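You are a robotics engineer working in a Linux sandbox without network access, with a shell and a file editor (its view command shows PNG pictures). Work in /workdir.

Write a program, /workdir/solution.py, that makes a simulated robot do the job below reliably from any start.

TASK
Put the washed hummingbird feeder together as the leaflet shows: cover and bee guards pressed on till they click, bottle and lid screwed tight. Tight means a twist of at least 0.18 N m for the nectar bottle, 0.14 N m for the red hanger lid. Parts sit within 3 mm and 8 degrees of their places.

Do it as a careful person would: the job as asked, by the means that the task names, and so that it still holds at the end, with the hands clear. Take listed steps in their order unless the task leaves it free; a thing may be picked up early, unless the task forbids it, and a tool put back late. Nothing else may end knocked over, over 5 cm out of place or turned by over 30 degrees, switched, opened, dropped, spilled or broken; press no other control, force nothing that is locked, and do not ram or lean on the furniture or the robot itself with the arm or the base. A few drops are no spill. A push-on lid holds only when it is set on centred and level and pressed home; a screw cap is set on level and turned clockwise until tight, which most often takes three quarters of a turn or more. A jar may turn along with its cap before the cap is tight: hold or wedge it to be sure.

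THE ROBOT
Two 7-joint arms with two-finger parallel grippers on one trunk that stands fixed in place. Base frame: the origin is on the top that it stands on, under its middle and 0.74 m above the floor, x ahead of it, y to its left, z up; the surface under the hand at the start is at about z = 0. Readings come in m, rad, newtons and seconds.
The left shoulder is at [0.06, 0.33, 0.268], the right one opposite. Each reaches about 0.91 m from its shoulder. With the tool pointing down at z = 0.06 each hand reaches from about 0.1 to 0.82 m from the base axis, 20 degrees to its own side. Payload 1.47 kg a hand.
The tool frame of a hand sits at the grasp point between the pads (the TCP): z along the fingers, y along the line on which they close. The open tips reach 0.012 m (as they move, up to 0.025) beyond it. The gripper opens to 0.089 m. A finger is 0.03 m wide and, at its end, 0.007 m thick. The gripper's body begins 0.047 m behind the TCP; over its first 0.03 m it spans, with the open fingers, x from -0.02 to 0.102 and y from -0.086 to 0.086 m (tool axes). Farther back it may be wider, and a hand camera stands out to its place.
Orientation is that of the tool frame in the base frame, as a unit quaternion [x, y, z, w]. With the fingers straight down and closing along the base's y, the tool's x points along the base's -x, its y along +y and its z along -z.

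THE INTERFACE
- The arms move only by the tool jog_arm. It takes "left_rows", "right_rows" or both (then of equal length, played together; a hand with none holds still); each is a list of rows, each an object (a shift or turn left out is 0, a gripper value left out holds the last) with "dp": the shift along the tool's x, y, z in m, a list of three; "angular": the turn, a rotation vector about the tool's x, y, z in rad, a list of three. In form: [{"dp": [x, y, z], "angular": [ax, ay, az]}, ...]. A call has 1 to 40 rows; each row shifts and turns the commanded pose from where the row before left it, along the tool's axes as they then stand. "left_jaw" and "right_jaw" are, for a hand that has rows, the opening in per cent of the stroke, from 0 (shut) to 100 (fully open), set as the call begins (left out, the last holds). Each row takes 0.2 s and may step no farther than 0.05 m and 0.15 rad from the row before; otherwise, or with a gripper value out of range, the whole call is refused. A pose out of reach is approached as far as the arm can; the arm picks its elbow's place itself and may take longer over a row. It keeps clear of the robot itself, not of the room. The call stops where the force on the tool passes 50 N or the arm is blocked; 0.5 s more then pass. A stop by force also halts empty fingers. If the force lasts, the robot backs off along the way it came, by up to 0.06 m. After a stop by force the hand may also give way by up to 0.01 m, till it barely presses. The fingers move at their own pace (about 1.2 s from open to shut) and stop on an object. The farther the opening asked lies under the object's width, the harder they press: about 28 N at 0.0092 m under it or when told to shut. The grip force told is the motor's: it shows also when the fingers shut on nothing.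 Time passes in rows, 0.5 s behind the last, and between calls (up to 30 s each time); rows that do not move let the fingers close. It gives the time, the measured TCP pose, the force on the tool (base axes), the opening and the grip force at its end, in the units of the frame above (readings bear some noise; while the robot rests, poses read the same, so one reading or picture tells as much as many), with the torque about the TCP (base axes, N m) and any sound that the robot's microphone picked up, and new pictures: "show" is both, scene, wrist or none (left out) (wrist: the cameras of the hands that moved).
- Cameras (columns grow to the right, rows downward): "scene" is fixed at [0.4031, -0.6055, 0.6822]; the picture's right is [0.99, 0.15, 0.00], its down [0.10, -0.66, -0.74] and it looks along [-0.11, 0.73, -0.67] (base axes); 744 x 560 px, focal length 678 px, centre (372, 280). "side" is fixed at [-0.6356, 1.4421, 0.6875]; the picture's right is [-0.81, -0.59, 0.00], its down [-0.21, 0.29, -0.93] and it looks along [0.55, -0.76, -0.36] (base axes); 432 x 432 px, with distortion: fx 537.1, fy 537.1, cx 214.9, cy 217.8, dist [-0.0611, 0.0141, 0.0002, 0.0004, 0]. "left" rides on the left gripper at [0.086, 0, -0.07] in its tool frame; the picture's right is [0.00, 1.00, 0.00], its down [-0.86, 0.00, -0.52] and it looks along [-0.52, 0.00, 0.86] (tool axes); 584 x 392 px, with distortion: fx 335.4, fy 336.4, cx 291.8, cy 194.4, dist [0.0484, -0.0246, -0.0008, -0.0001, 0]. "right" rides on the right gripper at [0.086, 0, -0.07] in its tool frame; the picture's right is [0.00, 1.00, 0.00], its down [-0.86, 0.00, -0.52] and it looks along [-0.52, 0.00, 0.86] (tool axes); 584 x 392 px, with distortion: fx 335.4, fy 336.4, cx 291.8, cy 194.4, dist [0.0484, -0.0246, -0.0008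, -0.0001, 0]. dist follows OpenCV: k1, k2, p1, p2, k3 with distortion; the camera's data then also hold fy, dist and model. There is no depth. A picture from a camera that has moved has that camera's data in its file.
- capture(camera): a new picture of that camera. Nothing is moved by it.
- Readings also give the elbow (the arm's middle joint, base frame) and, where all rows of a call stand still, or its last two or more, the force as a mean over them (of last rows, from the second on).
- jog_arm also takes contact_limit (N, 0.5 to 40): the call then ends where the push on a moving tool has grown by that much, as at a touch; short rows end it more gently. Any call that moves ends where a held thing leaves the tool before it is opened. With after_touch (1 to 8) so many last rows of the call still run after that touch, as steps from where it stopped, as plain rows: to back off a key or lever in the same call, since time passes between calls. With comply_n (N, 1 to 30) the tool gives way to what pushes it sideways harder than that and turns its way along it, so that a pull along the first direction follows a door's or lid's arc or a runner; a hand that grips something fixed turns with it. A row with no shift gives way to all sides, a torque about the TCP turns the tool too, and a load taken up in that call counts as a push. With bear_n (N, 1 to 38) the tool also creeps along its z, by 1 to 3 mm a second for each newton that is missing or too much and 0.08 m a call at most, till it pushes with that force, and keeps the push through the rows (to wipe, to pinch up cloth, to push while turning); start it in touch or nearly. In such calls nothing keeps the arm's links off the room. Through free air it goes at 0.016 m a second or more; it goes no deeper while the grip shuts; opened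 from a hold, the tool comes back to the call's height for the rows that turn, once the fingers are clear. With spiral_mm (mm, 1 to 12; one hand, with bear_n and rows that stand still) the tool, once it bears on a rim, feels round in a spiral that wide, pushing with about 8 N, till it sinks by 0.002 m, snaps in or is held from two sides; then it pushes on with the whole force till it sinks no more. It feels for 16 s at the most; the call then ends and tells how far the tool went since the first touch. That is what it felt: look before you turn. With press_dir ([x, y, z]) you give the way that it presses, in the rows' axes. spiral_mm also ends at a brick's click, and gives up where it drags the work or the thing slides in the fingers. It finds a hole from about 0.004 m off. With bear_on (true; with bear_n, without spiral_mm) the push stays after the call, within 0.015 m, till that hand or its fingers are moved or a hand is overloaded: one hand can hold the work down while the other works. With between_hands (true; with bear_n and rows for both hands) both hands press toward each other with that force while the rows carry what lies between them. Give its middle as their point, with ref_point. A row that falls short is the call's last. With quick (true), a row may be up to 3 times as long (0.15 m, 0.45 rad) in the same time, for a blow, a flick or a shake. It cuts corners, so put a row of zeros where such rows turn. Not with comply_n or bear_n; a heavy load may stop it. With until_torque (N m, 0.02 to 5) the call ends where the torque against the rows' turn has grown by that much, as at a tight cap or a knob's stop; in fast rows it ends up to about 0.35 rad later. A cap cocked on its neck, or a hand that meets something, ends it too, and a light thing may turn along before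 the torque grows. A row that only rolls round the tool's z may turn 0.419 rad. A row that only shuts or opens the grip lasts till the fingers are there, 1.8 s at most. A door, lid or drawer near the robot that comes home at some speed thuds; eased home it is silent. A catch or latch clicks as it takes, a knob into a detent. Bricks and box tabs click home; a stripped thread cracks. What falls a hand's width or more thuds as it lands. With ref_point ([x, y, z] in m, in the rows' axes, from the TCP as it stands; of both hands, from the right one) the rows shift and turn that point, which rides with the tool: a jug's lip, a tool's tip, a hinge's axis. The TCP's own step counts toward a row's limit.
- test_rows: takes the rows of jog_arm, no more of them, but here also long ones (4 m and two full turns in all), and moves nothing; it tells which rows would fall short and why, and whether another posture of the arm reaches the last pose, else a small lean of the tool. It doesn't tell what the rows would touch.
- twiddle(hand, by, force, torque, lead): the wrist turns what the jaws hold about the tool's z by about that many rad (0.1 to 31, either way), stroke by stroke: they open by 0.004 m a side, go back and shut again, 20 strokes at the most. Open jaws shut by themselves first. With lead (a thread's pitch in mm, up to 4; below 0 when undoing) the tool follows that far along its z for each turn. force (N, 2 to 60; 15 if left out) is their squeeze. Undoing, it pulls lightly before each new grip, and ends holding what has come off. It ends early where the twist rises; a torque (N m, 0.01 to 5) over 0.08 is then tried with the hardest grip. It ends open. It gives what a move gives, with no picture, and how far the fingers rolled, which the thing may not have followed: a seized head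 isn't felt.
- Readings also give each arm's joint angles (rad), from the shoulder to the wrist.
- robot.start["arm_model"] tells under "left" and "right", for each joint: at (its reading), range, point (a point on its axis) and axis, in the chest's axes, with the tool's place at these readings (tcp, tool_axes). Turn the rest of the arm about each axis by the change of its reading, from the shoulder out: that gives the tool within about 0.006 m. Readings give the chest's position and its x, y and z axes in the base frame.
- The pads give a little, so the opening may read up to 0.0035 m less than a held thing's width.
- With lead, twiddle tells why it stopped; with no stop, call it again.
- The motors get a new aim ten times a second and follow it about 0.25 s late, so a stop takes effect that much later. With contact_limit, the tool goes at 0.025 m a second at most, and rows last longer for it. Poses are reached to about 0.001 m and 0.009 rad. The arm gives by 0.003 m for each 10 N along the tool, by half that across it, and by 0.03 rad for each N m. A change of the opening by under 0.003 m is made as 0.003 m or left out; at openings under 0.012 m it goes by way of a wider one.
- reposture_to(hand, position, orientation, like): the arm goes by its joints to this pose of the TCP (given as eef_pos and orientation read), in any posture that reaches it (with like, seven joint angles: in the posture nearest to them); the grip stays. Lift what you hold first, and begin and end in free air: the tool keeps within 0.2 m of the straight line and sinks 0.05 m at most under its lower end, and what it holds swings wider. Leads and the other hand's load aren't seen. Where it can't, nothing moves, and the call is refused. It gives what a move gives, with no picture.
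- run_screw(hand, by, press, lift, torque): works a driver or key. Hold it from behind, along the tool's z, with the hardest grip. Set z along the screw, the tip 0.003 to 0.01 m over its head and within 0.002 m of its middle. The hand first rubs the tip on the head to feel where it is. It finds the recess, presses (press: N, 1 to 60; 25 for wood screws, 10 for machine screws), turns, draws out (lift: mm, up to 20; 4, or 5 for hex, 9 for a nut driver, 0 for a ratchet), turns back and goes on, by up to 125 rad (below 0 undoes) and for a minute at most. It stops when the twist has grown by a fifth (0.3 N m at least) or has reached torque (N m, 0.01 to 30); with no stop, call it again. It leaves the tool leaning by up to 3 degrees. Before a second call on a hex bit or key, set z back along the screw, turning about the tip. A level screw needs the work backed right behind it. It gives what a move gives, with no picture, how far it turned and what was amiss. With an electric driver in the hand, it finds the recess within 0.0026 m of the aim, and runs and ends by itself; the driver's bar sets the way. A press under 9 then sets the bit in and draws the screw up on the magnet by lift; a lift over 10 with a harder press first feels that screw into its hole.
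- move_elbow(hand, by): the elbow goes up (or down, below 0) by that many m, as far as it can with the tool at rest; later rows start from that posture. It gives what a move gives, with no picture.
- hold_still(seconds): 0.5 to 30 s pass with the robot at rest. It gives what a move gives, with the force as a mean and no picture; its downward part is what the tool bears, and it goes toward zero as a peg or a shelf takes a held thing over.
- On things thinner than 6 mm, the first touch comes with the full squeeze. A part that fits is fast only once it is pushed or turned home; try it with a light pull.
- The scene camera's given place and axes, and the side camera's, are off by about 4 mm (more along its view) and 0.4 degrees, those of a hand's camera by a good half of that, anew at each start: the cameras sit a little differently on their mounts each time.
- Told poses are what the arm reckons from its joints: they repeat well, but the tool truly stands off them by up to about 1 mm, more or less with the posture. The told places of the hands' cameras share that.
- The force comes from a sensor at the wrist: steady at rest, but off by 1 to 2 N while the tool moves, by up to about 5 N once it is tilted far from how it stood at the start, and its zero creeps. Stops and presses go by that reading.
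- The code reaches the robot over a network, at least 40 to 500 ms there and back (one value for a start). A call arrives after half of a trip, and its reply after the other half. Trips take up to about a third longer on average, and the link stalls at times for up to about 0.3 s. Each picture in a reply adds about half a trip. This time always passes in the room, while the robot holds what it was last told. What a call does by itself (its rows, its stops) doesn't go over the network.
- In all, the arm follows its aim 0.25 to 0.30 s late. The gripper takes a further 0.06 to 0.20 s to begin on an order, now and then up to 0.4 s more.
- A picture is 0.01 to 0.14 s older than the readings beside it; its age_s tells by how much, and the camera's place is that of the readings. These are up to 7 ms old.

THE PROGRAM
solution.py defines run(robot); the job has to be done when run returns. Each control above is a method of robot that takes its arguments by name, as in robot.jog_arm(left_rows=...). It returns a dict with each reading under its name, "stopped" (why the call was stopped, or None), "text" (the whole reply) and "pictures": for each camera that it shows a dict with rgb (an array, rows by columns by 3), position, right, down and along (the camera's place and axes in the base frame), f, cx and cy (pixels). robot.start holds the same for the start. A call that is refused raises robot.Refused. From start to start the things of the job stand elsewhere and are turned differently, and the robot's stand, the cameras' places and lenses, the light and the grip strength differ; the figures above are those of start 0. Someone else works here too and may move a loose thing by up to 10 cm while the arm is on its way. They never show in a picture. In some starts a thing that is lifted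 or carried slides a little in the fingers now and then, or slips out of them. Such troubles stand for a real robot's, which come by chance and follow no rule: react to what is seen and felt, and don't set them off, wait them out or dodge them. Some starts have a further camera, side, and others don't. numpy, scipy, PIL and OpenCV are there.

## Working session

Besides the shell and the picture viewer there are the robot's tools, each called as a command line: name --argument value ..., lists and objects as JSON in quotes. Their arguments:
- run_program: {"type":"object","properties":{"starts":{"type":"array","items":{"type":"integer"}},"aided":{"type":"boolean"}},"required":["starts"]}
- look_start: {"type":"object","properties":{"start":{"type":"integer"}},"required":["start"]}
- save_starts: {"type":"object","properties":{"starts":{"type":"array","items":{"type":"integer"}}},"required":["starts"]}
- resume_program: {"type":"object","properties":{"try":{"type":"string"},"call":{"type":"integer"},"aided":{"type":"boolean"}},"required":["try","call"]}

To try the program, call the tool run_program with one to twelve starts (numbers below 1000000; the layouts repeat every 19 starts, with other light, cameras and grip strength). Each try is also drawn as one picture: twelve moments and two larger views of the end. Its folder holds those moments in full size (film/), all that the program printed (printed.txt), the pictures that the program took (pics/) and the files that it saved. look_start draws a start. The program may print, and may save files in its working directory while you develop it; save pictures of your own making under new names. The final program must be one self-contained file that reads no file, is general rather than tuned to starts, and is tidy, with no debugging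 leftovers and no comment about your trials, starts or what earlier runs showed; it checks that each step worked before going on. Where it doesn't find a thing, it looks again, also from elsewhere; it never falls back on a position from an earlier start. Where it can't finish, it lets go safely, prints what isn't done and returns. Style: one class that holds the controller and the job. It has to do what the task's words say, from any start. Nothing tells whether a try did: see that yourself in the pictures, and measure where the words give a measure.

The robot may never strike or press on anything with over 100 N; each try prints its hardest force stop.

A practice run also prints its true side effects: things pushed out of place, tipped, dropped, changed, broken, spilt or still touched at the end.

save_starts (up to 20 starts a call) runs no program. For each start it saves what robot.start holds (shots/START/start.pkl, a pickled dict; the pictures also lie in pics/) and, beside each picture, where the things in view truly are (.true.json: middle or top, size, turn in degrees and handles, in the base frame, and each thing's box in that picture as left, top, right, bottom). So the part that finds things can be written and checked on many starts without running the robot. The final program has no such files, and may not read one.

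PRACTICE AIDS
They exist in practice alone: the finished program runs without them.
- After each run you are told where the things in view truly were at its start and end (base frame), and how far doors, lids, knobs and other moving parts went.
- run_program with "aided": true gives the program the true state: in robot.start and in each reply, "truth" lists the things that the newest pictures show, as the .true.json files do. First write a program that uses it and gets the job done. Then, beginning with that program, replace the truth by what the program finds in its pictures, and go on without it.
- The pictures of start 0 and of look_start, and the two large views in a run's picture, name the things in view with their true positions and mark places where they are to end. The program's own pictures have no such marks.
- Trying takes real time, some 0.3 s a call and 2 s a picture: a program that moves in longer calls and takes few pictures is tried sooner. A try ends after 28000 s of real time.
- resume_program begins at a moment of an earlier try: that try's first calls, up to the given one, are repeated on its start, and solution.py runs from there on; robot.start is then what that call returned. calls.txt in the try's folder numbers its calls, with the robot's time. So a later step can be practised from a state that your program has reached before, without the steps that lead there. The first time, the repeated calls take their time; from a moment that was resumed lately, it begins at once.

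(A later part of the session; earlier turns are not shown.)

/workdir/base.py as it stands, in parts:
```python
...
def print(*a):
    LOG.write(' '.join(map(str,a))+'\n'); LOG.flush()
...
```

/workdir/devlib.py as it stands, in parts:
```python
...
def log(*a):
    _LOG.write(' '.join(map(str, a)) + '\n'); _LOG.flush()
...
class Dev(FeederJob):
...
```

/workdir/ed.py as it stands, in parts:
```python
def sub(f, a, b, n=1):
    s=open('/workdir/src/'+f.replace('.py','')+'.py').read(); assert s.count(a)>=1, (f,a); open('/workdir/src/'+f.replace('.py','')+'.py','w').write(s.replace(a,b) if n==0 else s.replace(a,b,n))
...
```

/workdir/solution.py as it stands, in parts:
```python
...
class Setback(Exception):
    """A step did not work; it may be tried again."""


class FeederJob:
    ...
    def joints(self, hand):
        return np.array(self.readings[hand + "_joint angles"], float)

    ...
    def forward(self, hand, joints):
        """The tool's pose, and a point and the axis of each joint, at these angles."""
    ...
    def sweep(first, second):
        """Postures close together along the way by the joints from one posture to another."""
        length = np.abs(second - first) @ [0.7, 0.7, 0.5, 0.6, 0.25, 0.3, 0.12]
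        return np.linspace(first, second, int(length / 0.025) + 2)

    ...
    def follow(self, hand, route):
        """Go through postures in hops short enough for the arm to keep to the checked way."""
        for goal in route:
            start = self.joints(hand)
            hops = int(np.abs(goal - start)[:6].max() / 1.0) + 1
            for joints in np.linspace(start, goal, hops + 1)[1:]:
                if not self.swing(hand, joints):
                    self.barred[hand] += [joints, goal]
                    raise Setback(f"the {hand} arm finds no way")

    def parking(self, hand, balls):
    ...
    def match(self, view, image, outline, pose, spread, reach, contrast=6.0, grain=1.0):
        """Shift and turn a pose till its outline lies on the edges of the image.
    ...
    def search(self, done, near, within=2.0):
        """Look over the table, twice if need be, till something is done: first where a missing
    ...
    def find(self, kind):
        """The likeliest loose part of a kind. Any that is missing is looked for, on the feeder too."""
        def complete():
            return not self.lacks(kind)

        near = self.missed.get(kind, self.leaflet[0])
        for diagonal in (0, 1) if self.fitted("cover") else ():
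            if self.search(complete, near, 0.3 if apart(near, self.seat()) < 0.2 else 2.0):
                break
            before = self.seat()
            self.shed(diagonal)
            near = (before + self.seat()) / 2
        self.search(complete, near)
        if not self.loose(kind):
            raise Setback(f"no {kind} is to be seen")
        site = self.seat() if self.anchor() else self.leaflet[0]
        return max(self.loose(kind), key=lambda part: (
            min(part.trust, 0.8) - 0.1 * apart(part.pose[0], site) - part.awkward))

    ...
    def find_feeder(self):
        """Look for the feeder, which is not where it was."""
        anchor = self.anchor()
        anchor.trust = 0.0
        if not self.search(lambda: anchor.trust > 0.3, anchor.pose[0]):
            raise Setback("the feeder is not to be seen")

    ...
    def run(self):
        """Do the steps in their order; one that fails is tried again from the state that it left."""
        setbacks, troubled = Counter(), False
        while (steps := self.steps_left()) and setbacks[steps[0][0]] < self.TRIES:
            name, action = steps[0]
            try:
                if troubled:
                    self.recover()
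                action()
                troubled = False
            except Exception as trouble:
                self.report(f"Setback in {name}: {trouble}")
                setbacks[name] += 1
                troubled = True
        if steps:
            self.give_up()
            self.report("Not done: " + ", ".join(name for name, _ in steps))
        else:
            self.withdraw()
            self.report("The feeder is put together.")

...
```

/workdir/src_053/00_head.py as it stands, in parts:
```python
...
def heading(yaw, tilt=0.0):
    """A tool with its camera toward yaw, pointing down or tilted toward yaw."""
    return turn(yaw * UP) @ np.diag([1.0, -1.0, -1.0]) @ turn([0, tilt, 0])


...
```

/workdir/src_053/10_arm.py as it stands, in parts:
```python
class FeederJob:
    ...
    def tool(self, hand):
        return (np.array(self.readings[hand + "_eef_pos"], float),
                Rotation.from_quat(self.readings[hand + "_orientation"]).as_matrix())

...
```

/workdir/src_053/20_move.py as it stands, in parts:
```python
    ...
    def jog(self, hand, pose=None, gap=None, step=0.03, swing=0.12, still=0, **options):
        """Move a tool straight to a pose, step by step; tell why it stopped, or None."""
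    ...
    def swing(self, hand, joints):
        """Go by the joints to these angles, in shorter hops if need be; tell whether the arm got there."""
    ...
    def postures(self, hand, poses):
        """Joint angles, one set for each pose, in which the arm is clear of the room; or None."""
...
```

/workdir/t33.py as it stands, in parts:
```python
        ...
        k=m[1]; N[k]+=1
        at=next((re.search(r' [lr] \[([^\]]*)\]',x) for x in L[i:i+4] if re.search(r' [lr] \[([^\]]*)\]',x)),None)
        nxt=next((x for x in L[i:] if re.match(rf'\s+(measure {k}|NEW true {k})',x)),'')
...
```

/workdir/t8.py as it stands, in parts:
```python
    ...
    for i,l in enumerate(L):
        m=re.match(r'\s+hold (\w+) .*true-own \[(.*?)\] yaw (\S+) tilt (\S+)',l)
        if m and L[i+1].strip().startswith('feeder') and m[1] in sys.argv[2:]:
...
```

```bash
cd /workdir && cat mont.py | head -30; awk '$1>=640 && $1<=800' runs/053_start705/calls.txt | awk '{printf "%s:%s:%s  ", $1,int($2),substr($4,1,4)} NR%12==0{print ""}'; echo; ls runs/053_start705/pics/*.png | xargs -n1 basename | sort -n | awk -F_ '$1>=560 && $1<=760' | tr '\n' ' '
```

```text
import sys,cv2,numpy as np
# mont.py out cols scale files...
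out,cols,sc=sys.argv[1],int(sys.argv[2]),float(sys.argv[3]); ims=[]
for f in sys.argv[4:]:
    im=cv2.imread(f)
    if im.shape[:2]==(392,584): im=im[::-1,::-1].copy()
    im=cv2.resize(im,None,fx=sc,fy=sc,interpolation=cv2.INTER_CUBIC if sc>1 else cv2.INTER_AREA)
    cv2.putText(im,f.split('/')[-1][:-4],(3,14),0,.5,(255,0,255),1); ims.append(im)
H=max(i.shape[0] for i in ims);W=max(i.shape[1] for i in ims)
ims=[np.pad(i,((0,H-i.shape[0]),(0,W-i.shape[1]),(0,0))) for i in ims]
while len(ims)%cols: ims.append(ims[0]*0)
cv2.imwrite('/workdir/pics/'+out+'.png',np.vstack([np.hstack(ims[i:i+cols]) for i in range(0,len(ims),cols)]))
640:1265:capt  641:1268:repo  642:1270:jog_  643:1271:capt  644:1274:repo  645:1275:jog_  646:1276:capt  647:1278:repo  648:1281:jog_  649:1281:capt  650:1283:repo  651:1285:repo  
652:1287:jog_  653:1287:capt  654:1290:repo  655:1292:repo  656:1295:jog_  657:1295:capt  658:1298:repo  659:1299:jog_  660:1299:capt  661:1302:repo  662:1304:repo  663:1305:jog_  
664:1306:capt  665:1308:repo  666:1310:repo  667:1312:jog_  668:1313:jog_  669:1315:jog_  670:1320:jog_  671:1322:jog_  672:1325:jog_  673:1328:jog_  674:1330:jog_  675:1333:jog_  
676:1335:jog_  677:1337:jog_  678:1339:jog_  679:1340:jog_  680:1342:jog_  681:1342:capt  682:1345:repo  683:1346:jog_  684:1347:capt  685:1349:repo  686:1351:repo  687:1352:jog_  
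688:1353:capt  689:1355:repo  690:1357:repo  691:1358:jog_  692:1358:capt  693:1361:repo  694:1363:jog_  695:1364:capt  696:1366:repo  697:1368:repo  698:1370:jog_  699:1370:capt  
700:1372:repo  701:1373:jog_  702:1374:capt  703:1377:repo  704:1379:repo  705:1381:repo  706:1382:jog_  707:1382:capt  708:1385:repo  709:1387:repo  710:1390:jog_  711:1390:capt  
712:1393:repo  713:1395:repo  714:1397:jog_  715:1398:capt  716:1400:repo  717:1402:repo  718:1405:repo  719:1407:repo  720:1410:jog_  721:1410:capt  722:1414:repo  723:1415:jog_  
724:1415:capt  725:1419:repo  726:1421:repo  727:1423:jog_  728:1423:capt  729:1427:repo  730:1428:jog_  731:1429:capt  732:1431:repo  733:1433:repo  734:1434:repo  735:1436:jog_  
736:1436:capt  737:1439:repo  738:1441:repo  739:1443:repo  740:1445:repo  741:1447:repo  742:1448:jog_  743:1449:capt  744:1452:repo  745:1455:repo  746:1457:jog_  747:1458:capt  
748:1460:repo  749:1463:repo  750:1465:jog_  751:1466:capt  752:1469:repo  753:1471:repo  754:1473:repo  755:1475:jog_  756:1475:capt  757:1478:repo  758:1480:repo  759:1481:jog_  
760:1482:capt  761:1484:repo  762:1485:jog_  763:1486:capt  764:1488:repo  765:1490:repo  766:1492:repo  767:1493:jog_  768:1494:capt  769:1496:repo  770:1498:jog_  771:1498:capt  
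772:1501:repo  773:1503:jog_  774:1504:capt  775:1507:repo  776:1509:repo  777:1511:repo  778:1512:jog_  779:1513:capt  780:1515:repo  781:1517:repo  782:1519:repo  783:1520:jog_  
784:1521:capt  785:1524:repo  786:1525:jog_  787:1525:capt  788:1528:repo  789:1531:repo  790:1533:jog_  791:1533:capt  792:1535:repo  793:1537:repo  794:1538:repo  795:1539:jog_  
796:1540:capt  797:1543:repo  798:1545:repo  799:1546:jog_  800:1547:capt  
560_scene.png 563_right.png 564_scene.png 567_left.png 568_scene.png 571_right.png 572_scene.png 576_left.png 577_scene.png 580_right.png 581_scene.png 583_left.png 584_scene.png 587_left.png 588_scene.png 593_left.png 594_scene.png 596_left.png 597_scene.png 600_right.png 601_scene.png 605_left.png 606_scene.png 608_right.png 609_scene.png 612_right.png 613_scene.png 616_right.png 617_scene.png 622_right.png 623_scene.png 624_right.png 625_scene.png 628_left.png 629_scene.png 631_left.png 632_scene.png 637_right.png 638_scene.png 640_left.png 641_scene.png 642_right.png 643_scene.png 646_left.png 647_scene.png 650_right.png 651_scene.png 654_right.png 655_scene.png 657_left.png 670_left.png 671_scene.png 673_left.png 674_scene.png 676_left.png 677_scene.png 679_left.png 680_scene.png 683_left.png 684_scene.png 686_left.png 687_scene.png 689_left.png 690_scene.png 692_left.png 693_scene.png 695_left.png 696_scene.png 698_left.png 699_scene.png 702_left.png 703_scene.png 706_left.png 707_scene.png 709_left.png 710_scene.png 713_left.png 714_scene.png 717_left.png 730_left.png 731_scene.png 733_left.png 734_scene.png 737_left.png 738_scene.png 741_left.png 742_scene.png 744_left.png 745_scene.png 748_left.png 749_scene.png 751_left.png 752_scene.png 756_right.png 757_scene.png 760_left.png 
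```

```bash
cd /workdir && awk '$1>=320 && $1<=440' runs/053_start705/calls.txt | awk '{printf "%s:%s:%s  ", $1,int($2),substr($4,1,4)} NR%12==0{print ""}'; echo; ls runs/053_start705/pics/*.png | xargs -n1 basename | sort -n | awk -F_ '$1>=340 && $1<=500' | tr '\n' ' '
```

```text
320:641:jog_  321:644:repo  322:646:repo  323:648:jog_  324:651:jog_  325:653:jog_  326:654:jog_  327:658:jog_  328:661:jog_  329:662:jog_  330:663:jog_  331:666:jog_  
332:670:repo  333:671:jog_  334:673:jog_  335:673:capt  336:676:repo  337:678:repo  338:680:repo  339:682:repo  340:684:repo  341:685:jog_  342:687:jog_  343:690:repo  
344:692:repo  345:694:repo  346:697:repo  347:699:repo  348:701:repo  349:702:jog_  350:704:jog_  351:707:jog_  352:709:jog_  353:711:jog_  354:715:jog_  355:717:jog_  
356:718:jog_  357:720:jog_  358:722:jog_  359:724:repo  360:726:repo  361:728:repo  362:730:jog_  363:732:repo  364:733:repo  365:735:jog_  366:736:jog_  367:739:jog_  
368:740:jog_  369:742:jog_  370:743:jog_  371:747:repo  372:748:jog_  373:750:jog_  374:753:jog_  375:754:jog_  376:759:jog_  377:761:jog_  378:773:jog_  379:774:jog_  
380:778:jog_  381:779:jog_  382:781:jog_  383:791:jog_  384:793:jog_  385:796:jog_  386:797:jog_  387:799:jog_  388:811:jog_  389:813:jog_  390:816:jog_  391:817:jog_  
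392:819:jog_  393:826:jog_  394:828:jog_  395:831:jog_  396:832:jog_  397:834:jog_  398:838:jog_  399:839:jog_  400:841:jog_  401:842:jog_  402:847:jog_  403:848:jog_  
404:850:jog_  405:852:jog_  406:857:jog_  407:859:jog_  408:861:jog_  409:866:jog_  410:867:jog_  411:869:jog_  412:871:jog_  413:873:jog_  414:874:jog_  415:877:repo  
416:879:repo  417:881:jog_  418:883:jog_  419:885:jog_  420:887:jog_  421:890:jog_  422:892:jog_  423:894:jog_  424:895:jog_  425:897:jog_  426:899:repo  427:901:jog_  
428:902:capt  429:905:repo  430:907:jog_  431:909:jog_  432:909:capt  433:911:repo  434:913:jog_  435:913:capt  436:915:repo  437:917:repo  438:918:jog_  439:919:capt  
440:921:repo  
345_left.png 348_left.png 350_left.png 354_left.png 356_left.png 358_left.png 364_left.png 368_left.png 370_left.png 374_left.png 376_left.png 380_scene.png 387_right.png 395_left.png 397_left.png 402_left.png 404_left.png 408_left.png 411_left.png 420_left.png 463_left.png 467_left.png 469_left.png 473_left.png 475_left.png 478_scene.png 481_left.png 482_scene.png 484_left.png 485_scene.png 488_left.png 489_scene.png 491_left.png 492_scene.png 495_left.png 496_scene.png 498_left.png 499_scene.png 
```

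```bash
cd /workdir && P=runs/053_start705/pics; python3 mont.py m705 3 0.7 $P/467_left.png $P/469_left.png $P/473_left.png $P/475_left.png $P/478_scene.png $P/482_scene.png; cat $P/475_left.json | head -c 700
```

```text
{"position": [0.1847, -0.0444, 0.1644], "right": [1.0, 0.0013, -0.0044], "down": [0.0034, -0.8567, 0.5157], "along": [-0.0031, -0.5157, -0.8567], "f": 335.4, "cx": 291.8, "cy": 194.4, "fy": 336.4, "dist": [0.0484, -0.0246, -0.0008, -0.0001, 0], "model": "radial", "age_s": 0.04}
```

View /workdir/pics/m705.png

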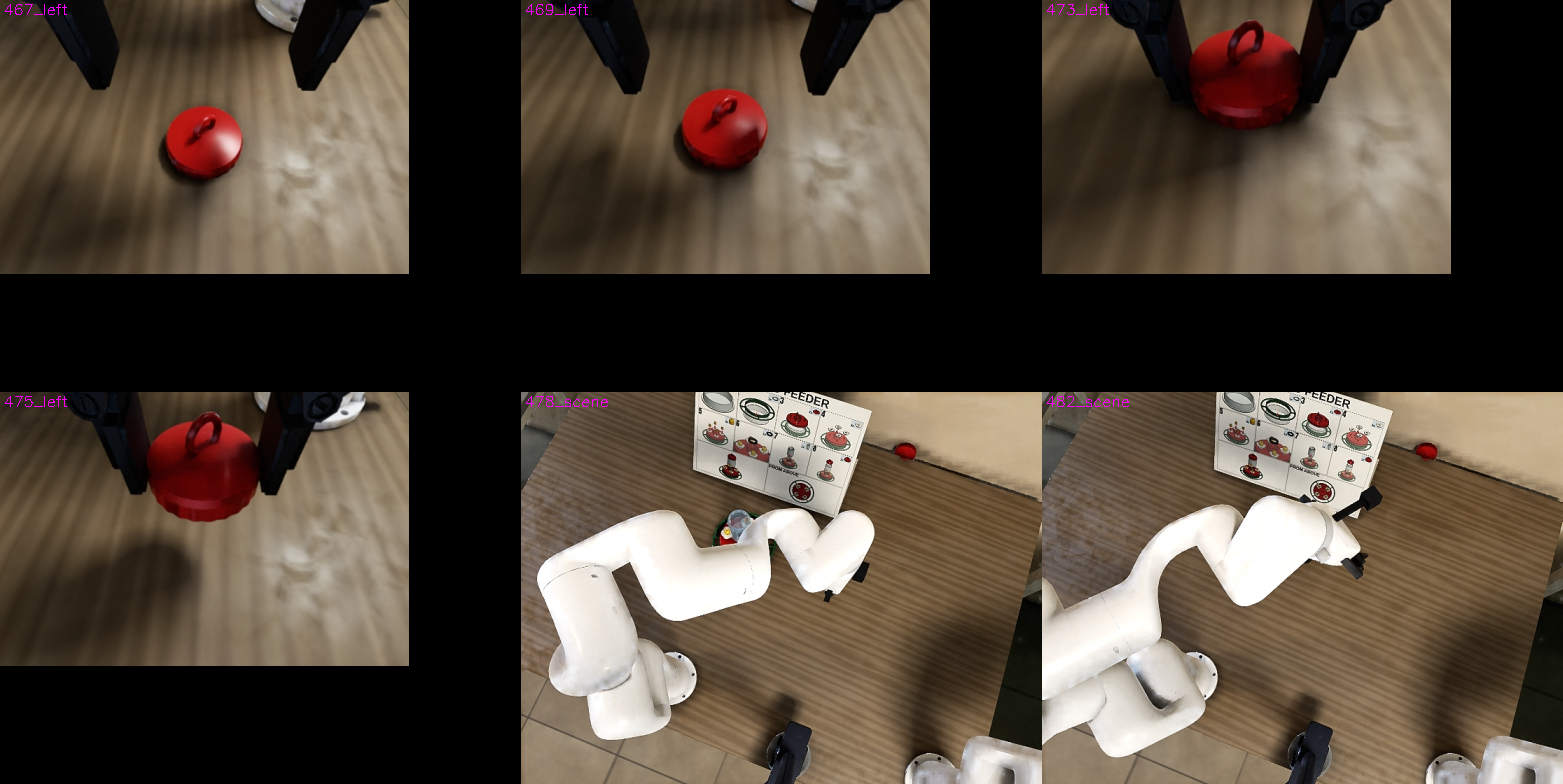

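```bash
cd /workdir && cat xr.py | head -70; cat lg.sh; ls runs/052_start622; grep -m5 -n "reposture" runs/052_start622/log.txt | cut -c1-400
```

```text
class Run(Dev):
    TRIES = 12
    def report(self, text):
        log('##', text); print(text)
        if sys.exc_info()[0] and not isinstance(sys.exc_info()[1], (Setback, self.robot.Refused)): log(traceback.format_exc()); print('BUG')
        if _LOG is not sys.stdout:
            d = {k: v for k, v in vars(self).items() if k not in ('robot', 'numbers', 'first_views')}; d['readings'] = {k: v for k, v in self.readings.items() if k != 'pictures'}
            G = [(p, p.gripped) for p in self.parts]
            for p, g in G: p.gripped = None
            pickle.dump(d, open(f'state{self.n:03d}.pkl', 'wb'))
            for p, g in G: p.gripped = g
    def enter(self, view, kind, found, part=None):
        n = len(self.parts); p = super().enter(view, kind, found, part)
        if len(self.parts) > n and self.truth:
            c = middle(found.pose, kind); e = min([apart(t['centre'], c) for t in self.true(kind)] + [9])
            log('   NEW', 'FALSE' if e > .025 else 'true', kind, view.name, view.hand, mm(c), f'q{found.quality:.2f} s{found.seen:.2f} c{found.contrast:.0f} blur{p.blur*1e3:.0f}')
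        return p
    def cmp(self, tag, kind, pose):
        if not self.truth: return log('  ', tag, kind, pp(pose))
        c = placed(pose, [0, 0, .056 if kind == 'bottle' else 0]); T = self.true(kind, c)
        if not T: return log('  ', tag, kind, pp(pose), 'no truth')
        t = T[0]; e = np.array(t['centre']) - c
        if kind != 'bottle': e[2] = t['foot_top_z'][0] - c[2]
        log('  ', tag, kind, pp(pose), 'true-own', mm(e), 'yaw', t['yaw'], 'tilt', t['tilt'])
    def measure(self, view, part):
        r = super().measure(view, part); self.cmp('measure', part.kind, part.pose); return r
    def measure_feeder(self, view):
        r = super().measure_feeder(view); a = self.anchor(); self.cmp(f'feeder{"" if r else " NONE"}', a.kind, a.pose); return r
    def check_hold(self, view, part):
        if _LOG is not sys.stdout: pickle.dump((part.kind, part.in_hand, part.gripped.name), open(view.name + '.hold', 'wb'))
        r = super().check_hold(view, part); self.cmp('hold', part.kind, self.carried(part)); return r
    def steadiness(self, view, part):
        r = super().steadiness(view, part); log('   inhand', part.kind, f'steady {r:.2f}'); return r
    def sighted_hold(self, view, part):
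        f = super().sighted_hold(view, part); log('   inhand', part.kind, 'd', mm(f.pose[0] - part.in_hand[0]), dg(turn_between(part.in_hand[1], f.pose[1])), f'q{f.quality:.2f} seen{f.seen:.2f}')
        return f
    def attach(self, part, port=None):
        super().attach(part, port); self.cmp('attach', part.kind, part.pose)
    def is_seated(self, view, part):
        r = super().is_seated(view, part)
        if not r: log('   NOT SEATED', part.kind)
        return r
    def forget(self, part):
        log('   FORGET', part.kind, pp(part.pose)); super().forget(part)
    def survey(self):
        super().survey(); log('leaflet', pp(self.leaflet), self.wall)
        for p in self.parts: self.cmp(f'survey trust{p.trust:.2f} blur{p.blur*1e3:.0f}', p.kind, p.pose)
    def call(self, control, **a):
        if self.readings['time'] > 3200: raise SystemExit
        r = super().call(control, **a)
        for h in HANDS:
            if (a.get('hand') == h or h + '_rows' in a) and self.leaflet is not None:
                b = self.robot_balls(h); w = (self.from_leaflet(b[:, :3]) - b[:, 3]).min(); o = self.between(b, self.robot_balls(HANDS[h == 'left']))
                if min(w, o) < 0.008: log('   CLOSE', h, 'leaf/wall', mm(w), 'other', mm(o), np.round(self.joints(h), 2))
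        return r
def run(robot):
    j = Run(robot); j.truth = robot.start.get('truth'); t0 = time.process_time()
    try: j.run()
    except SystemExit: print('DEV TIME LIMIT')
    except Exception: log(traceback.format_exc()); raise
    finally: log('cpu', time.process_time() - t0)
#!/bin/sh
# lg.sh run [from-pattern]: compact log
cat /workdir/runs/$1*/log.txt | sed -e "s/jog_ //; s/'//g; s/: the force on the tool changed.*/ touch]/; s/left_jaw/jaw/; s/right_jaw/jaw/; s/  */ /g" | grep -v "capt {camera" | awk '/^ view/{printf " %s",$2;next}{printf "\n%s",$0}' | cut -c1-${W:-230}
calls.txt
film
film.png
log.txt
pics
printed.txt
solution.py
state007.pkl
state030.pkl
state035.pkl
state280.pkl
state405.pkl
state474.pkl
v001.pkl
v001.png
v002.pkl
v002.png
v003.pkl
v003.png
v004.pkl
v004.png
v005.pkl
v005.png
v006.pkl
v006.png
v007.pkl
v007.png
v008.pkl
v008.png
v009.pkl
v009.png
v010.pkl
v010.png
v011.hold
v011.pkl
v011.png
v012.hold
v012.pkl
v012.png
v013.pkl
v013.png
v014.pkl
v014.png
v015.pkl
v015.png
v016.pkl
v016.png
v017.pkl
v017.png
v018.pkl
v018.png
v019.pkl
v019.png
v020.pkl
v020.png
v021.pkl
v021.png
v022.hold
v022.pkl
v022.png
v023.hold
v023.pkl
v023.png
v024.pkl
v024.png
v025.pkl
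v025.png
v026.pkl
v026.png
v027.pkl
v027.png
v028.hold
v028.pkl
v028.png
v029.hold
v029.pkl
v029.png
v030.pkl
v030.png
v031.pkl
v031.png
v032.pkl
v032.png
v033.pkl
v033.png
v034.hold
v034.pkl
v034.png
v035.hold
v035.pkl
v035.png
v036.pkl
v036.png
v037.pkl
v037.png
v038.pkl
v038.png
v039.pkl
v039.png
v040.hold
v040.pkl
v040.png
v041.hold
v041.pkl
v041.png
v042.pkl
v042.png
v043.pkl
v043.png
v044.pkl
v044.png
v045.pkl
v045.png
v046.hold
v046.pkl
v046.png
v047.hold
v047.pkl
v047.png
v048.pkl
v048.png
v049.pkl
v049.png
v050.pkl
v050.png
v051.hold
v051.pkl
v051.png
v052.hold
v052.pkl
v052.png
v053.pkl
v053.png
v054.pkl
v054.png
v055.pkl
v055.png
v056.pkl
v056.png
v057.hold
v057.pkl
v057.png
v058.hold
v058.pkl
v058.png
v059.pkl
v059.png
v060.pkl
v060.png
v061.pkl
v061.png
v062.pkl
v062.png
v063.hold
v063.pkl
v063.png
v064.hold
v064.pkl
v064.png
v065.pkl
v065.png
v066.pkl
v066.png
v067.pkl
v067.png
v068.pkl
v068.png
v069.hold
v069.pkl
v069.png
v070.hold
v070.pkl
v070.png
v071.pkl
v071.png
v072.pkl
v072.png
v073.pkl
v073.png
v074.pkl
v074.png
v075.hold
v075.pkl
v075.png
v076.hold
v076.pkl
v076.png
v077.pkl
v077.png
v078.pkl
v078.png
v079.pkl
v079.png
v080.pkl
v080.png
v081.pkl
v081.png
v082.pkl
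v082.png
v083.pkl
v083.png
v084.pkl
v084.png
v085.pkl
v085.png
v086.hold
v086.pkl
v086.png
v087.hold
v087.pkl
v087.png
v088.pkl
v088.png
v089.pkl
v089.png
v090.pkl
v090.png
v091.hold
v091.pkl
v091.png
v092.hold
v092.pkl
v092.png
v093.pkl
v093.png
v094.pkl
v094.png
v095.pkl
v095.png
v096.pkl
v096.png
v097.hold
v097.pkl
v097.png
v098.hold
v098.pkl
v098.png
v099.hold
v099.pkl
v099.png
v100.pkl
v100.png
v101.pkl
v101.png
v102.pkl
v102.png
v103.pkl
v103.png
v104.pkl
v104.png
v105.hold
v105.pkl
v105.png
v106.hold
v106.pkl
v106.png
v107.hold
v107.pkl
v107.png
v108.pkl
v108.png
v109.pkl
v109.png
v110.pkl
v110.png
v111.hold
v111.pkl
v111.png
v112.hold
v112.pkl
v112.png
v113.pkl
v113.png
v114.pkl
v114.png
```

```bash
cd /workdir && grep -h "slipped out" runs/0[3-5]*/printed.txt | sed 's/.*: the //; s/ slipped.*//' | sort | uniq -c; for r in $(ls -d runs/0[2-5]* ); do n=$(grep -c "slipped out" $r/printed.txt 2>/dev/null); [ "$n" -gt 0 ] && echo -n "$(basename $r):$n "; done; echo
```

```text
      1 basin
      2 bottle
      1 cover
      7 guard
      5 lid
      6 perch
     10 seal
021_start10:2 021_start15:1 021_start5:1 021_start9:1 022_start10:3 022_start13:1 022_start16:2 025_start10:1 025_start103:1 025_start16:1 026_start201:1 026_start202:1 026_start203:2 026_start206:2 026_start208:2 026_start210:1 027_start0:2 027_start1:1 027_start10:1 027_start17:1 027_start3:2 028_start0:2 028_start1:3 028_start10:1 028_start17:1 028_start3:1 028_start7:2 029_start17:1 033_start301:1 033_start306:1 033_start310:1 036_start316:2 036_start322:1 039_start406:1 039_start410:1 042_start406:1 043_start511:1 048_start513:1 048_start515:1 050_start532:1 050_start535:1 050_start539:2 050_start541:1 050_start542:1 051_start607:1 051_start608:1 052_start613:1 052_start621:1 052_start623:2 052_start624:1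 053_start704:1 053_start705:2 053_start707:2 053_start711:2 
```

```bash
cd /workdir && sed -n 1,45p dev.py | cut -c1-260; grep -m6 "repo" runs/052_start622/log.txt | cut -c1-330
```

```text
# ===================================================================== DEV ONLY
import os, pickle, time, sys, traceback
np.set_printoptions(suppress=True, precision=4, linewidth=200)
_LOG = open('log.txt', 'w') if os.path.basename(os.getcwd()) != 'workdir' and os.path.exists('.link') else sys.stdout
def log(*a):
    _LOG.write(' '.join(map(str, a)) + '\n'); _LOG.flush()
NAMES = dict(basin='nectar basin', perch='green perch ring', cover='red basin cover', flower='white feeder flower', guard='yellow bee guard', seal='black seal ring', bottle='nectar bottle', lid='red hanger lid')
def mm(v): return np.round(np.asarray(v) * 1e3, 1)
def dg(v): return np.round(np.degrees(v), 1)
def pp(pose): return f"{mm(pose[0])} r{dg(Rotation.from_matrix(pose[1]).as_rotvec())}"
class Dev(FeederJob):
    n = 0; nv = 0; truth = None
    def call(self, control, **a):
        try:
            r = super().call(control, **a)
        except self.robot.Refused as e:
            log('REFUSED', control, str(e)[:300], np.round(a.get('like', 0), 2), np.round(a.get('position', 0), 3)); raise
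        if control != 'test_rows': self.n += 1
        if r.get('truth'): self.truth = r['truth']
        hs = [a['hand']] if 'hand' in a else [h for h in HANDS if h + '_rows' in a]
        extra = [l[:260] for l in r['text'].split('\n') if not l.startswith(('left_', 'right_', 'chest', 'time:')) and 'joints allow' not in l]
        opt = {k: (round(v, 2) if isinstance(v, float) else v) for k, v in a.items() if k not in ('hand', 'left_rows', 'right_rows', 'position', 'orientation', 'like', 'show')}
        s = f"{self.n} t{self.readings['time']:.0f} {control[:4]} {opt or ''}"
        for h in hs if 'time' in r else []:
            p, R = self.tool(h)
            s += f" {h[0]} {mm(p)} yaw{dg(azimuth(-R[:,1])-np.pi/2):.0f} z{dg(R[:2,2])} F{r[h+'_contact_force']} T{r[h+'_wrist_torque']} gap{r[h+'_finger_gap']*1e3:.1f}/{r[h+'_grip_force']}"
            if control == 'reposture_to': s += f" q{np.round(self.joints(h),2)}"
        log(s, extra or '')
        return r
    def view(self, picture, hand=None):
        v = super().view(picture, hand); self.nv += 1; v.name = f'v{self.nv:03d}'
        if _LOG is not sys.stdout:
            d = dict(vars(v)); d['rgb'] = None; d['truth'] = self.truth; d['call'] = self.n
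            pickle.dump(d, open(v.name + '.pkl', 'wb')); cv2.imwrite(v.name + '.png', np.asarray(picture['rgb'])[..., ::-1])
            log('   view', v.name)
        return v
    def true(self, kind, near=None):
        T = [t for t in self.truth if t['name'] == NAMES[kind]]
        if near is not None: T.sort(key=lambda t: apart(t['centre'], near))
        return T
    def true_pose(self, t):
        c = np.array(t['centre'], float)
        if 'bottle' in t['name'] and t['tilt'] > 45:
2 t9 repo  l [487.3 188.7 199.5] yaw-174 z[-0.1  0.1] F[-0.3, 0.0, -0.2] T[-0.02, -0.05, 0.0] gap88.7/0.0 q[ 0.36 -0.03 -0.04  2.16 -0.    1.01 -2.72] 
3 t11 repo  l [348.1 112.7 333.6] yaw-113 z[  7.  -17.6] F[0.3, -0.7, 0.3] T[0.1, 0.03, -0.01] gap88.7/0.1 q[ 0.24 -0.65  0.21  2.38  0.39  1.18 -1.7 ] 
4 t13 repo  l [224.3  62.7 345.5] yaw-58 z[ 15.1 -24.5] F[0.3, -0.7, -0.4] T[0.05, 0.02, 0.0] gap88.7/0.0 q[ 0.09 -1.25  0.49  2.59  0.8   1.33 -0.7 ] 
6 t23 repo  r [ 169.2 -133.8  346.1] yaw-254 z[-7.6 27.4] F[0.3, 0.1, 0.0] T[-0.01, 0.03, 0.03] gap88.7/0.1 q[ 0.52 -1.15 -0.    2.61  0.5   1.54 -1.31] 
8 t29 repo  l [390.1 330.8 299.3] yaw-20 z[0.  0.1] F[-0.1, -0.4, 0.2] T[0.06, -0.02, 0.01] gap88.7/0.1 q[ 0.   -0.51 -0.    2.31 -0.    1.34 -0.35] 
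9 t30 repo  r [210.6 -74.6 131.9] yaw-240 z[-0.1 -0.1] F[0.0, -0.2, -0.2] T[0.04, 0.0, 0.01] gap88.7/0.1 q[ 1.03 -0.46  0.01  2.78  0.    0.83 -1.06] 
```

```bash
cd /workdir && cat build.sh; cat > xh.py <<'E'
def run(robot):
    j = Dev(robot); h = 'left'
    q = j.postures(h, [(np.array([0.45, 0.2, 0.33]), heading(0))])[0]
    j.swing(h, q)
    for idx in (0, 6):
      for d in (0.03, 0.06, 0.1, 0.15, 0.2, 0.3, 0.5, 0.8, 1.5)[:8 + (idx == 6)]:
        ts = []
        for s in (-1, 0):
            g = q.copy(); g[idx] += s * d
            t = j.readings['time']; p = j.tool(h)[0]
            ok = j.swing(h, g); ts.append(round(j.readings['time'] - t, 2))
        print(idx, d, ok, ts, 'dist', round(float(np.linalg.norm(j.tool(h)[0] - p)), 3))
    t = j.readings['time']; j.jog(h, still=1); print('still1', j.readings['time'] - t)
    t = j.readings['time']; j.jog(h, still=1); print('still1', j.readings['time'] - t)
E
./build.sh xh.py
```

```text
#!/bin/sh
# build.sh            -> final solution.py ; build.sh tail.py -> dev version
cd /workdir; cat src/[0-8]*.py > feeder.py; cat feeder.py dev.py > devlib.py
if [ -n "$1" ]; then cat devlib.py "$@" > solution.py; else cat feeder.py src/9*.py > solution.py; fi
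python3 -c "import ast;ast.parse(open('/workdir/solution.py').read())"
```

run_program --starts '[0]' --aided true

```text
start 0: the program ran to its end; ended at 49 s after 37 calls; force stops 0; side effects: none; picture: runs/054_start0/film.png
truly, at the start (base frame, m): nectar basin middle [0.337, 0.223, 0.015], turned -179.0 degrees; green perch ring middle [0.305, 0.481, 0.006], turned 153.0 degrees; white feeder flower middle [0.612, 0.371, 0.006], turned -92.0 degrees; white feeder flower middle [0.546, 0.143, 0.006], turned 68.0 degrees; white feeder flower middle [0.411, 0.095, 0.006], turned -109.0 degrees; white feeder flower middle [0.485, 0.15, 0.006], turned -168.0 degrees; black seal ring middle [0.291, -0.121, 0.003], turned -90.0 degrees; red basin cover middle [0.173, -0.177, 0.016], turned 18.0 degrees; yellow bee guard middle [0.571, -0.023, 0.007], turned 49.0 degrees; yellow bee guard middle [0.476, 0.076, 0.007], turned 107.0 degrees; yellow bee guard middle [0.168, 0.212, 0.007], turned 10.0 degrees; yellow bee guard middle [0.286, 0.094, 0.007], turned -125.0 degrees; nectar bottle middle [0.358, 0.013, 0.028], turned 18.0 degrees; red hanger lid middle [0.498, 0.009, 0.018], turned -105.0 degrees; leaflet middle [0.712, 0.108, 0.133], turned -86.0 degrees
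truly, at the end (base frame, m): nectar basin middle [0.337, 0.223, 0.015], turned -179.0 degrees; green perch ring middle [0.305, 0.481, 0.006], turned 153.0 degrees; white feeder flower middle [0.612, 0.371, 0.006], turned -92.0 degrees; white feeder flower middle [0.546, 0.143, 0.006], turned 68.0 degrees; white feeder flower middle [0.411, 0.095, 0.006], turned -109.0 degrees; white feeder flower middle [0.485, 0.15, 0.006], turned -168.0 degrees; black seal ring middle [0.291, -0.121, 0.003], turned -90.0 degrees; red basin cover middle [0.173, -0.177, 0.016], turned 18.0 degrees; yellow bee guard middle [0.571, -0.023, 0.007], turned 49.0 degrees; yellow bee guard middle [0.476, 0.076, 0.007], turned 107.0 degrees; yellow bee guard middle [0.168, 0.212, 0.007], turned 10.0 degrees; yellow bee guard middle [0.286, 0.094, 0.007], turned -125.0 degrees; nectar bottle middle [0.358, 0.013, 0.028], turned 18.0 degrees; red hanger lid middle [0.498, 0.009, 0.018], turned -105.0 degrees; leaflet middle [0.712, 0.108, 0.133], turned -86.0 degrees
0 0.03 True [0.9, 0.9] dist 0.012
0 0.06 True [0.8, 0.8] dist 0.025
0 0.1 True [0.9, 0.9] dist 0.041
0 0.15 True [1.0, 0.9] dist 0.062
0 0.2 True [1.0, 1.7] dist 0.082
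0 0.3 True [1.8, 1.8] dist 0.12
0 0.5 True [2.0, 2.1] dist 0.201
0 0.8 True [1.6, 1.7] dist 0.323
6 0.03 True [1.6, 0.8] dist 0.0
6 0.06 True [0.9, 0.8] dist 0.001
6 0.1 True [0.9, 0.9] dist 0.001
6 0.15 True [0.9, 0.9] dist 0.0
6 0.2 True [1.0, 1.0] dist 0.001
6 0.3 True [1.2, 1.1] dist 0.0
6 0.5 True [1.3, 1.3] dist 0.001
6 0.8 True [1.7, 1.7] dist 0.001
6 1.5 True [2.4, 2.5] dist 0.001
still1 0.7000000000000028
still1 0.7999999999999972
```

```bash
cd /workdir && ./build.sh && cat > slips.py <<'E'
import re,glob,numpy as np
for f in sorted(glob.glob('runs/0[2-5]*/log.txt')):
    run=f.split('/')[1]
    if 'INJECT' in open(f.replace('log.txt','solution.py')).read().upper() or run[:3] in ('027','028','029'): continue
    L=open(f).read().split('\n')
    for i,l in enumerate(L):
        m=re.match(r'## Setback.*the (\w+) slipped out',l)
        if not m: continue
        kind=m[1]
        calls=[x for x in L[:i] if re.match(r'\d+ t\d+ (repo|jog_)',x)]
        prev=calls[-1]; n=int(prev.split()[0])
        C=open(f.replace('log.txt','calls.txt')).read().split('\n')
        ctl=C[n].split()[3][:4] if n<len(C) and C[n] else '?'
        pos=lambda s:np.array(re.search(r' [lr] \[([^\]]*)\]',s)[1].split(),float)
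        fg=[x for x in L[max(0,i-4):i] if 'FORGET' in x]
        nxt=[x for x in L[i:] if re.match(r'\d+ t\d+ (repo|jog_)',x)]
        after=[x for x in L[i:] if x.strip().startswith(('measure '+kind,'attach '+kind))]
        a=pos(prev); b=pos(nxt[0]) if nxt else a
        if after:
            p=np.array(re.search(r'\[([^\]]*)\]',after[0])[1].split(),float); t=re.search(r'tilt (\S+)',after[0]); t=t[1] if t else '?'
            d=b[:2]-a[:2]; s=np.clip((p[:2]-a[:2])@d/max(d@d,1),0,1); off=np.linalg.norm(p[:2]-a[:2]-s*d)
            print(run,kind,ctl,'z',int(a[2]),'move',int(np.linalg.norm(d)),'off path',int(off),'tilt',t)
        else: print(run,kind,ctl,'z',int(a[2]),'move',int(np.linalg.norm(b[:2]-a[:2])),'never')
E
python3 slips.py
```

```text
021_start10 flower repo z 113 move 211 off path 448 tilt 0
021_start10 guard repo z 299 move 565 off path 427 tilt 0
021_start15 flower jog_ z 31 move 0 off path 59 tilt 0
021_start5 flower repo z 91 move 203 off path 266 tilt 0
021_start9 flower repo z 90 move 159 off path 63 tilt 0
022_start10 flower repo z 87 move 153 off path 54 tilt 0
022_start10 guard jog_ z 27 move 0 off path 45 tilt 180
022_start10 guard jog_ z 69 move 1 off path 76 tilt 180
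022_start13 seal jog_ z 33 move 1 off path 23 tilt 0
022_start16 basin jog_ z 39 move 0 off path 50 tilt 0
022_start16 perch jog_ z 32 move 0 off path 57 tilt 0
025_start10 seal repo z 86 move 308 never
025_start103 lid repo z 255 move 182 never
025_start16 lid repo z 256 move 147 off path 8 tilt 0
026_start201 seal repo z 86 move 1141 off path 36 tilt 0
026_start202 seal repo z 86 move 67 off path 8 tilt 0
026_start203 seal jog_ z 31 move 0 off path 24 tilt 180
026_start203 seal jog_ z 28 move 0 off path 2 tilt 180
026_start206 guard repo z 87 move 219 off path 120 tilt 0
026_start206 guard jog_ z 87 move 138 off path 49 tilt 89
026_start208 guard repo z 86 move 123 off path 258 tilt 0
026_start208 guard jog_ z 26 move 0 off path 205 tilt 180
026_start210 basin jog_ z 40 move 1 off path 52 tilt 0
033_start301 guard repo z 86 move 272 off path 8 tilt 90
033_start306 lid repo z 93 move 229 off path 20 tilt 0
033_start310 seal jog_ z 50 move 11 off path 46 tilt 180
036_start316 guard repo z 86 move 202 off path 28 tilt 140
036_start316 seal jog_ z 86 move 104 off path 1 tilt 0
036_start322 seal repo z 86 move 160 off path 731 tilt 90
039_start406 seal repo z 87 move 193 off path 225 tilt 90
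039_start410 seal repo z 86 move 1141 off path 57 tilt 0
042_start406 seal jog_ z 49 move 7 off path 6 tilt 90
048_start513 perch jog_ z 51 move 0 off path 57 tilt 0
048_start515 cover jog_ z 59 move 0 off path 3 tilt 0
050_start532 perch jog_ z 51 move 0 off path 15 tilt 0
050_start535 bottle jog_ z 53 move 20 off path 65 tilt 90
050_start539 lid jog_ z 44 move 0 off path 8 tilt 0
050_start539 lid jog_ z 44 move 0 off path 11 tilt 0
050_start541 seal jog_ z 46 move 0 off path 35 tilt 90
050_start542 perch jog_ z 31 move 0 off path 56 tilt 0
052_start613 guard repo z 125 move 183 off path 82 tilt 180
052_start621 guard repo z 90 move 1 off path 100 tilt 0
052_start623 perch jog_ z 55 move 11 off path 27 tilt 0
052_start623 perch jog_ z 31 move 0 off path 56 tilt 0
052_start624 seal repo z 86 move 110 off path 55 tilt 180
```

```bash
cd /workdir && cat ed.py && ls src && python3 - <<'E'
from ed import *
import glob
def where(t):
    return [f.split('/')[1][:-3] for f in glob.glob('src/*.py') if t in open(f).read()]
a='''        """Go through postures in hops short enough for the arm to keep to the checked way."""
        for goal in route:
            start = self.joints(hand)
            hops = int(np.abs(goal - start)[:6].max() / 1.0) + 1
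'''
b='''        """Go through postures in hops short enough for the arm to keep to the checked way.
        With a load they are shorter still: a hand that gathers little speed throws nothing that slips."""
        for goal in route:
            start = self.joints(hand)
            hops = int(np.abs(goal - start)[:6].max() / 1.0) + 1
            if self.held[hand]:
                way = [self.forward(hand, joints)[0][0] for joints in self.sweep(start, goal)]
                hops += int(np.linalg.norm(np.diff(way, axis=0), axis=1).sum() / 0.035)
'''
sub(where(a)[0],a,b)
a='''    """A step did not work; it may be tried again."""
'''
b='''    """A step did not work; it may be tried again. A search of the whole table counts as several tries."""

    def __init__(self, text, tries=1):
        super().__init__(text)
        self.tries = tries
'''
sub(where(a)[0],a,b)
for a,b in (('raise Setback(f"no {kind} is to be seen")','raise Setback(f"no {kind} is to be seen", tries=4)'),
            ('raise Setback("the feeder is not to be seen")','raise Setback("the feeder is not to be seen", tries=4)'),
            ('setbacks[name] += 1','setbacks[name] += trouble.tries if isinstance(trouble, Setback) else 1')):
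    sub(where(a)[0],a,b)
E
./build.sh && diff solution.py final_053.py; cat kin.sh
```

```text
def sub(f, a, b, n=1):
    s=open('/workdir/src/'+f.replace('.py','')+'.py').read(); assert s.count(a)>=1, (f,a); open('/workdir/src/'+f.replace('.py','')+'.py','w').write(s.replace(a,b) if n==0 else s.replace(a,b,n))
def put(f, name, text):
    """replace method `name` (with its decorators) by text"""
    import re
    s=open('/workdir/src/'+f.replace('.py','')+'.py').read()
    m=re.search(r'(    @\w+\n)?    def '+name+r'\(.*?\n(?=\n    (def |@|# --)|\Z)', s, re.S); assert m,(f,name)
    open('/workdir/src/'+f.replace('.py','')+'.py','w').write(s[:m.start()]+text.strip('\n')+'\n'+s[m.end():] if text.strip() else s[:m.start()]+s[m.end()+1:])
00_head.py
10_arm.py
15_room.py
20_move.py
30_see.py
40_find.py
50_hold.py
60_steps.py
90_run.py
289,293c289
<     """A step did not work; it may be tried again. A search of the whole table counts as several tries."""
< 
<     def __init__(self, text, tries=1):
<         super().__init__(text)
<         self.tries = tries
---
>     """A step did not work; it may be tried again."""
623,624c619
<         """Go through postures in hops short enough for the arm to keep to the checked way.
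<         With a load they are shorter still: a hand that gathers little speed throws nothing that slips."""
---
>         """Go through postures in hops short enough for the arm to keep to the checked way."""
628,630d622
<             if self.held[hand]:
<                 way = [self.forward(hand, joints)[0][0] for joints in self.sweep(start, goal)]
<                 hops += int(np.linalg.norm(np.diff(way, axis=0), axis=1).sum() / 0.035)
1493c1485
<             raise Setback(f"no {kind} is to be seen", tries=4)
---
>             raise Setback(f"no {kind} is to be seen")
1553c1545
<             raise Setback("the feeder is not to be seen", tries=4)
---
>             raise Setback("the feeder is not to be seen")
1917c1909
<                 setbacks[name] += trouble.tries if isinstance(trouble, Setback) else 1
---
>                 setbacks[name] += 1
cd /workdir; ./build.sh xb.py; (timeout 550 python3 t_kin.py 0 1 2 3 4 5 6 7 8 > /tmp/a.txt 2>&1 & timeout 550 python3 t_kin.py 9 10 11 12 13 14 15 16 17 18 > /tmp/b.txt 2>&1; wait); cat /tmp/a.txt /tmp/b.txt | sed 's/<The feeder is put together.>/OK/; s/<Not done.*/FAIL/'
```

```bash
cd /workdir && ./build.sh xr.py
```

```text
(no output)
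```

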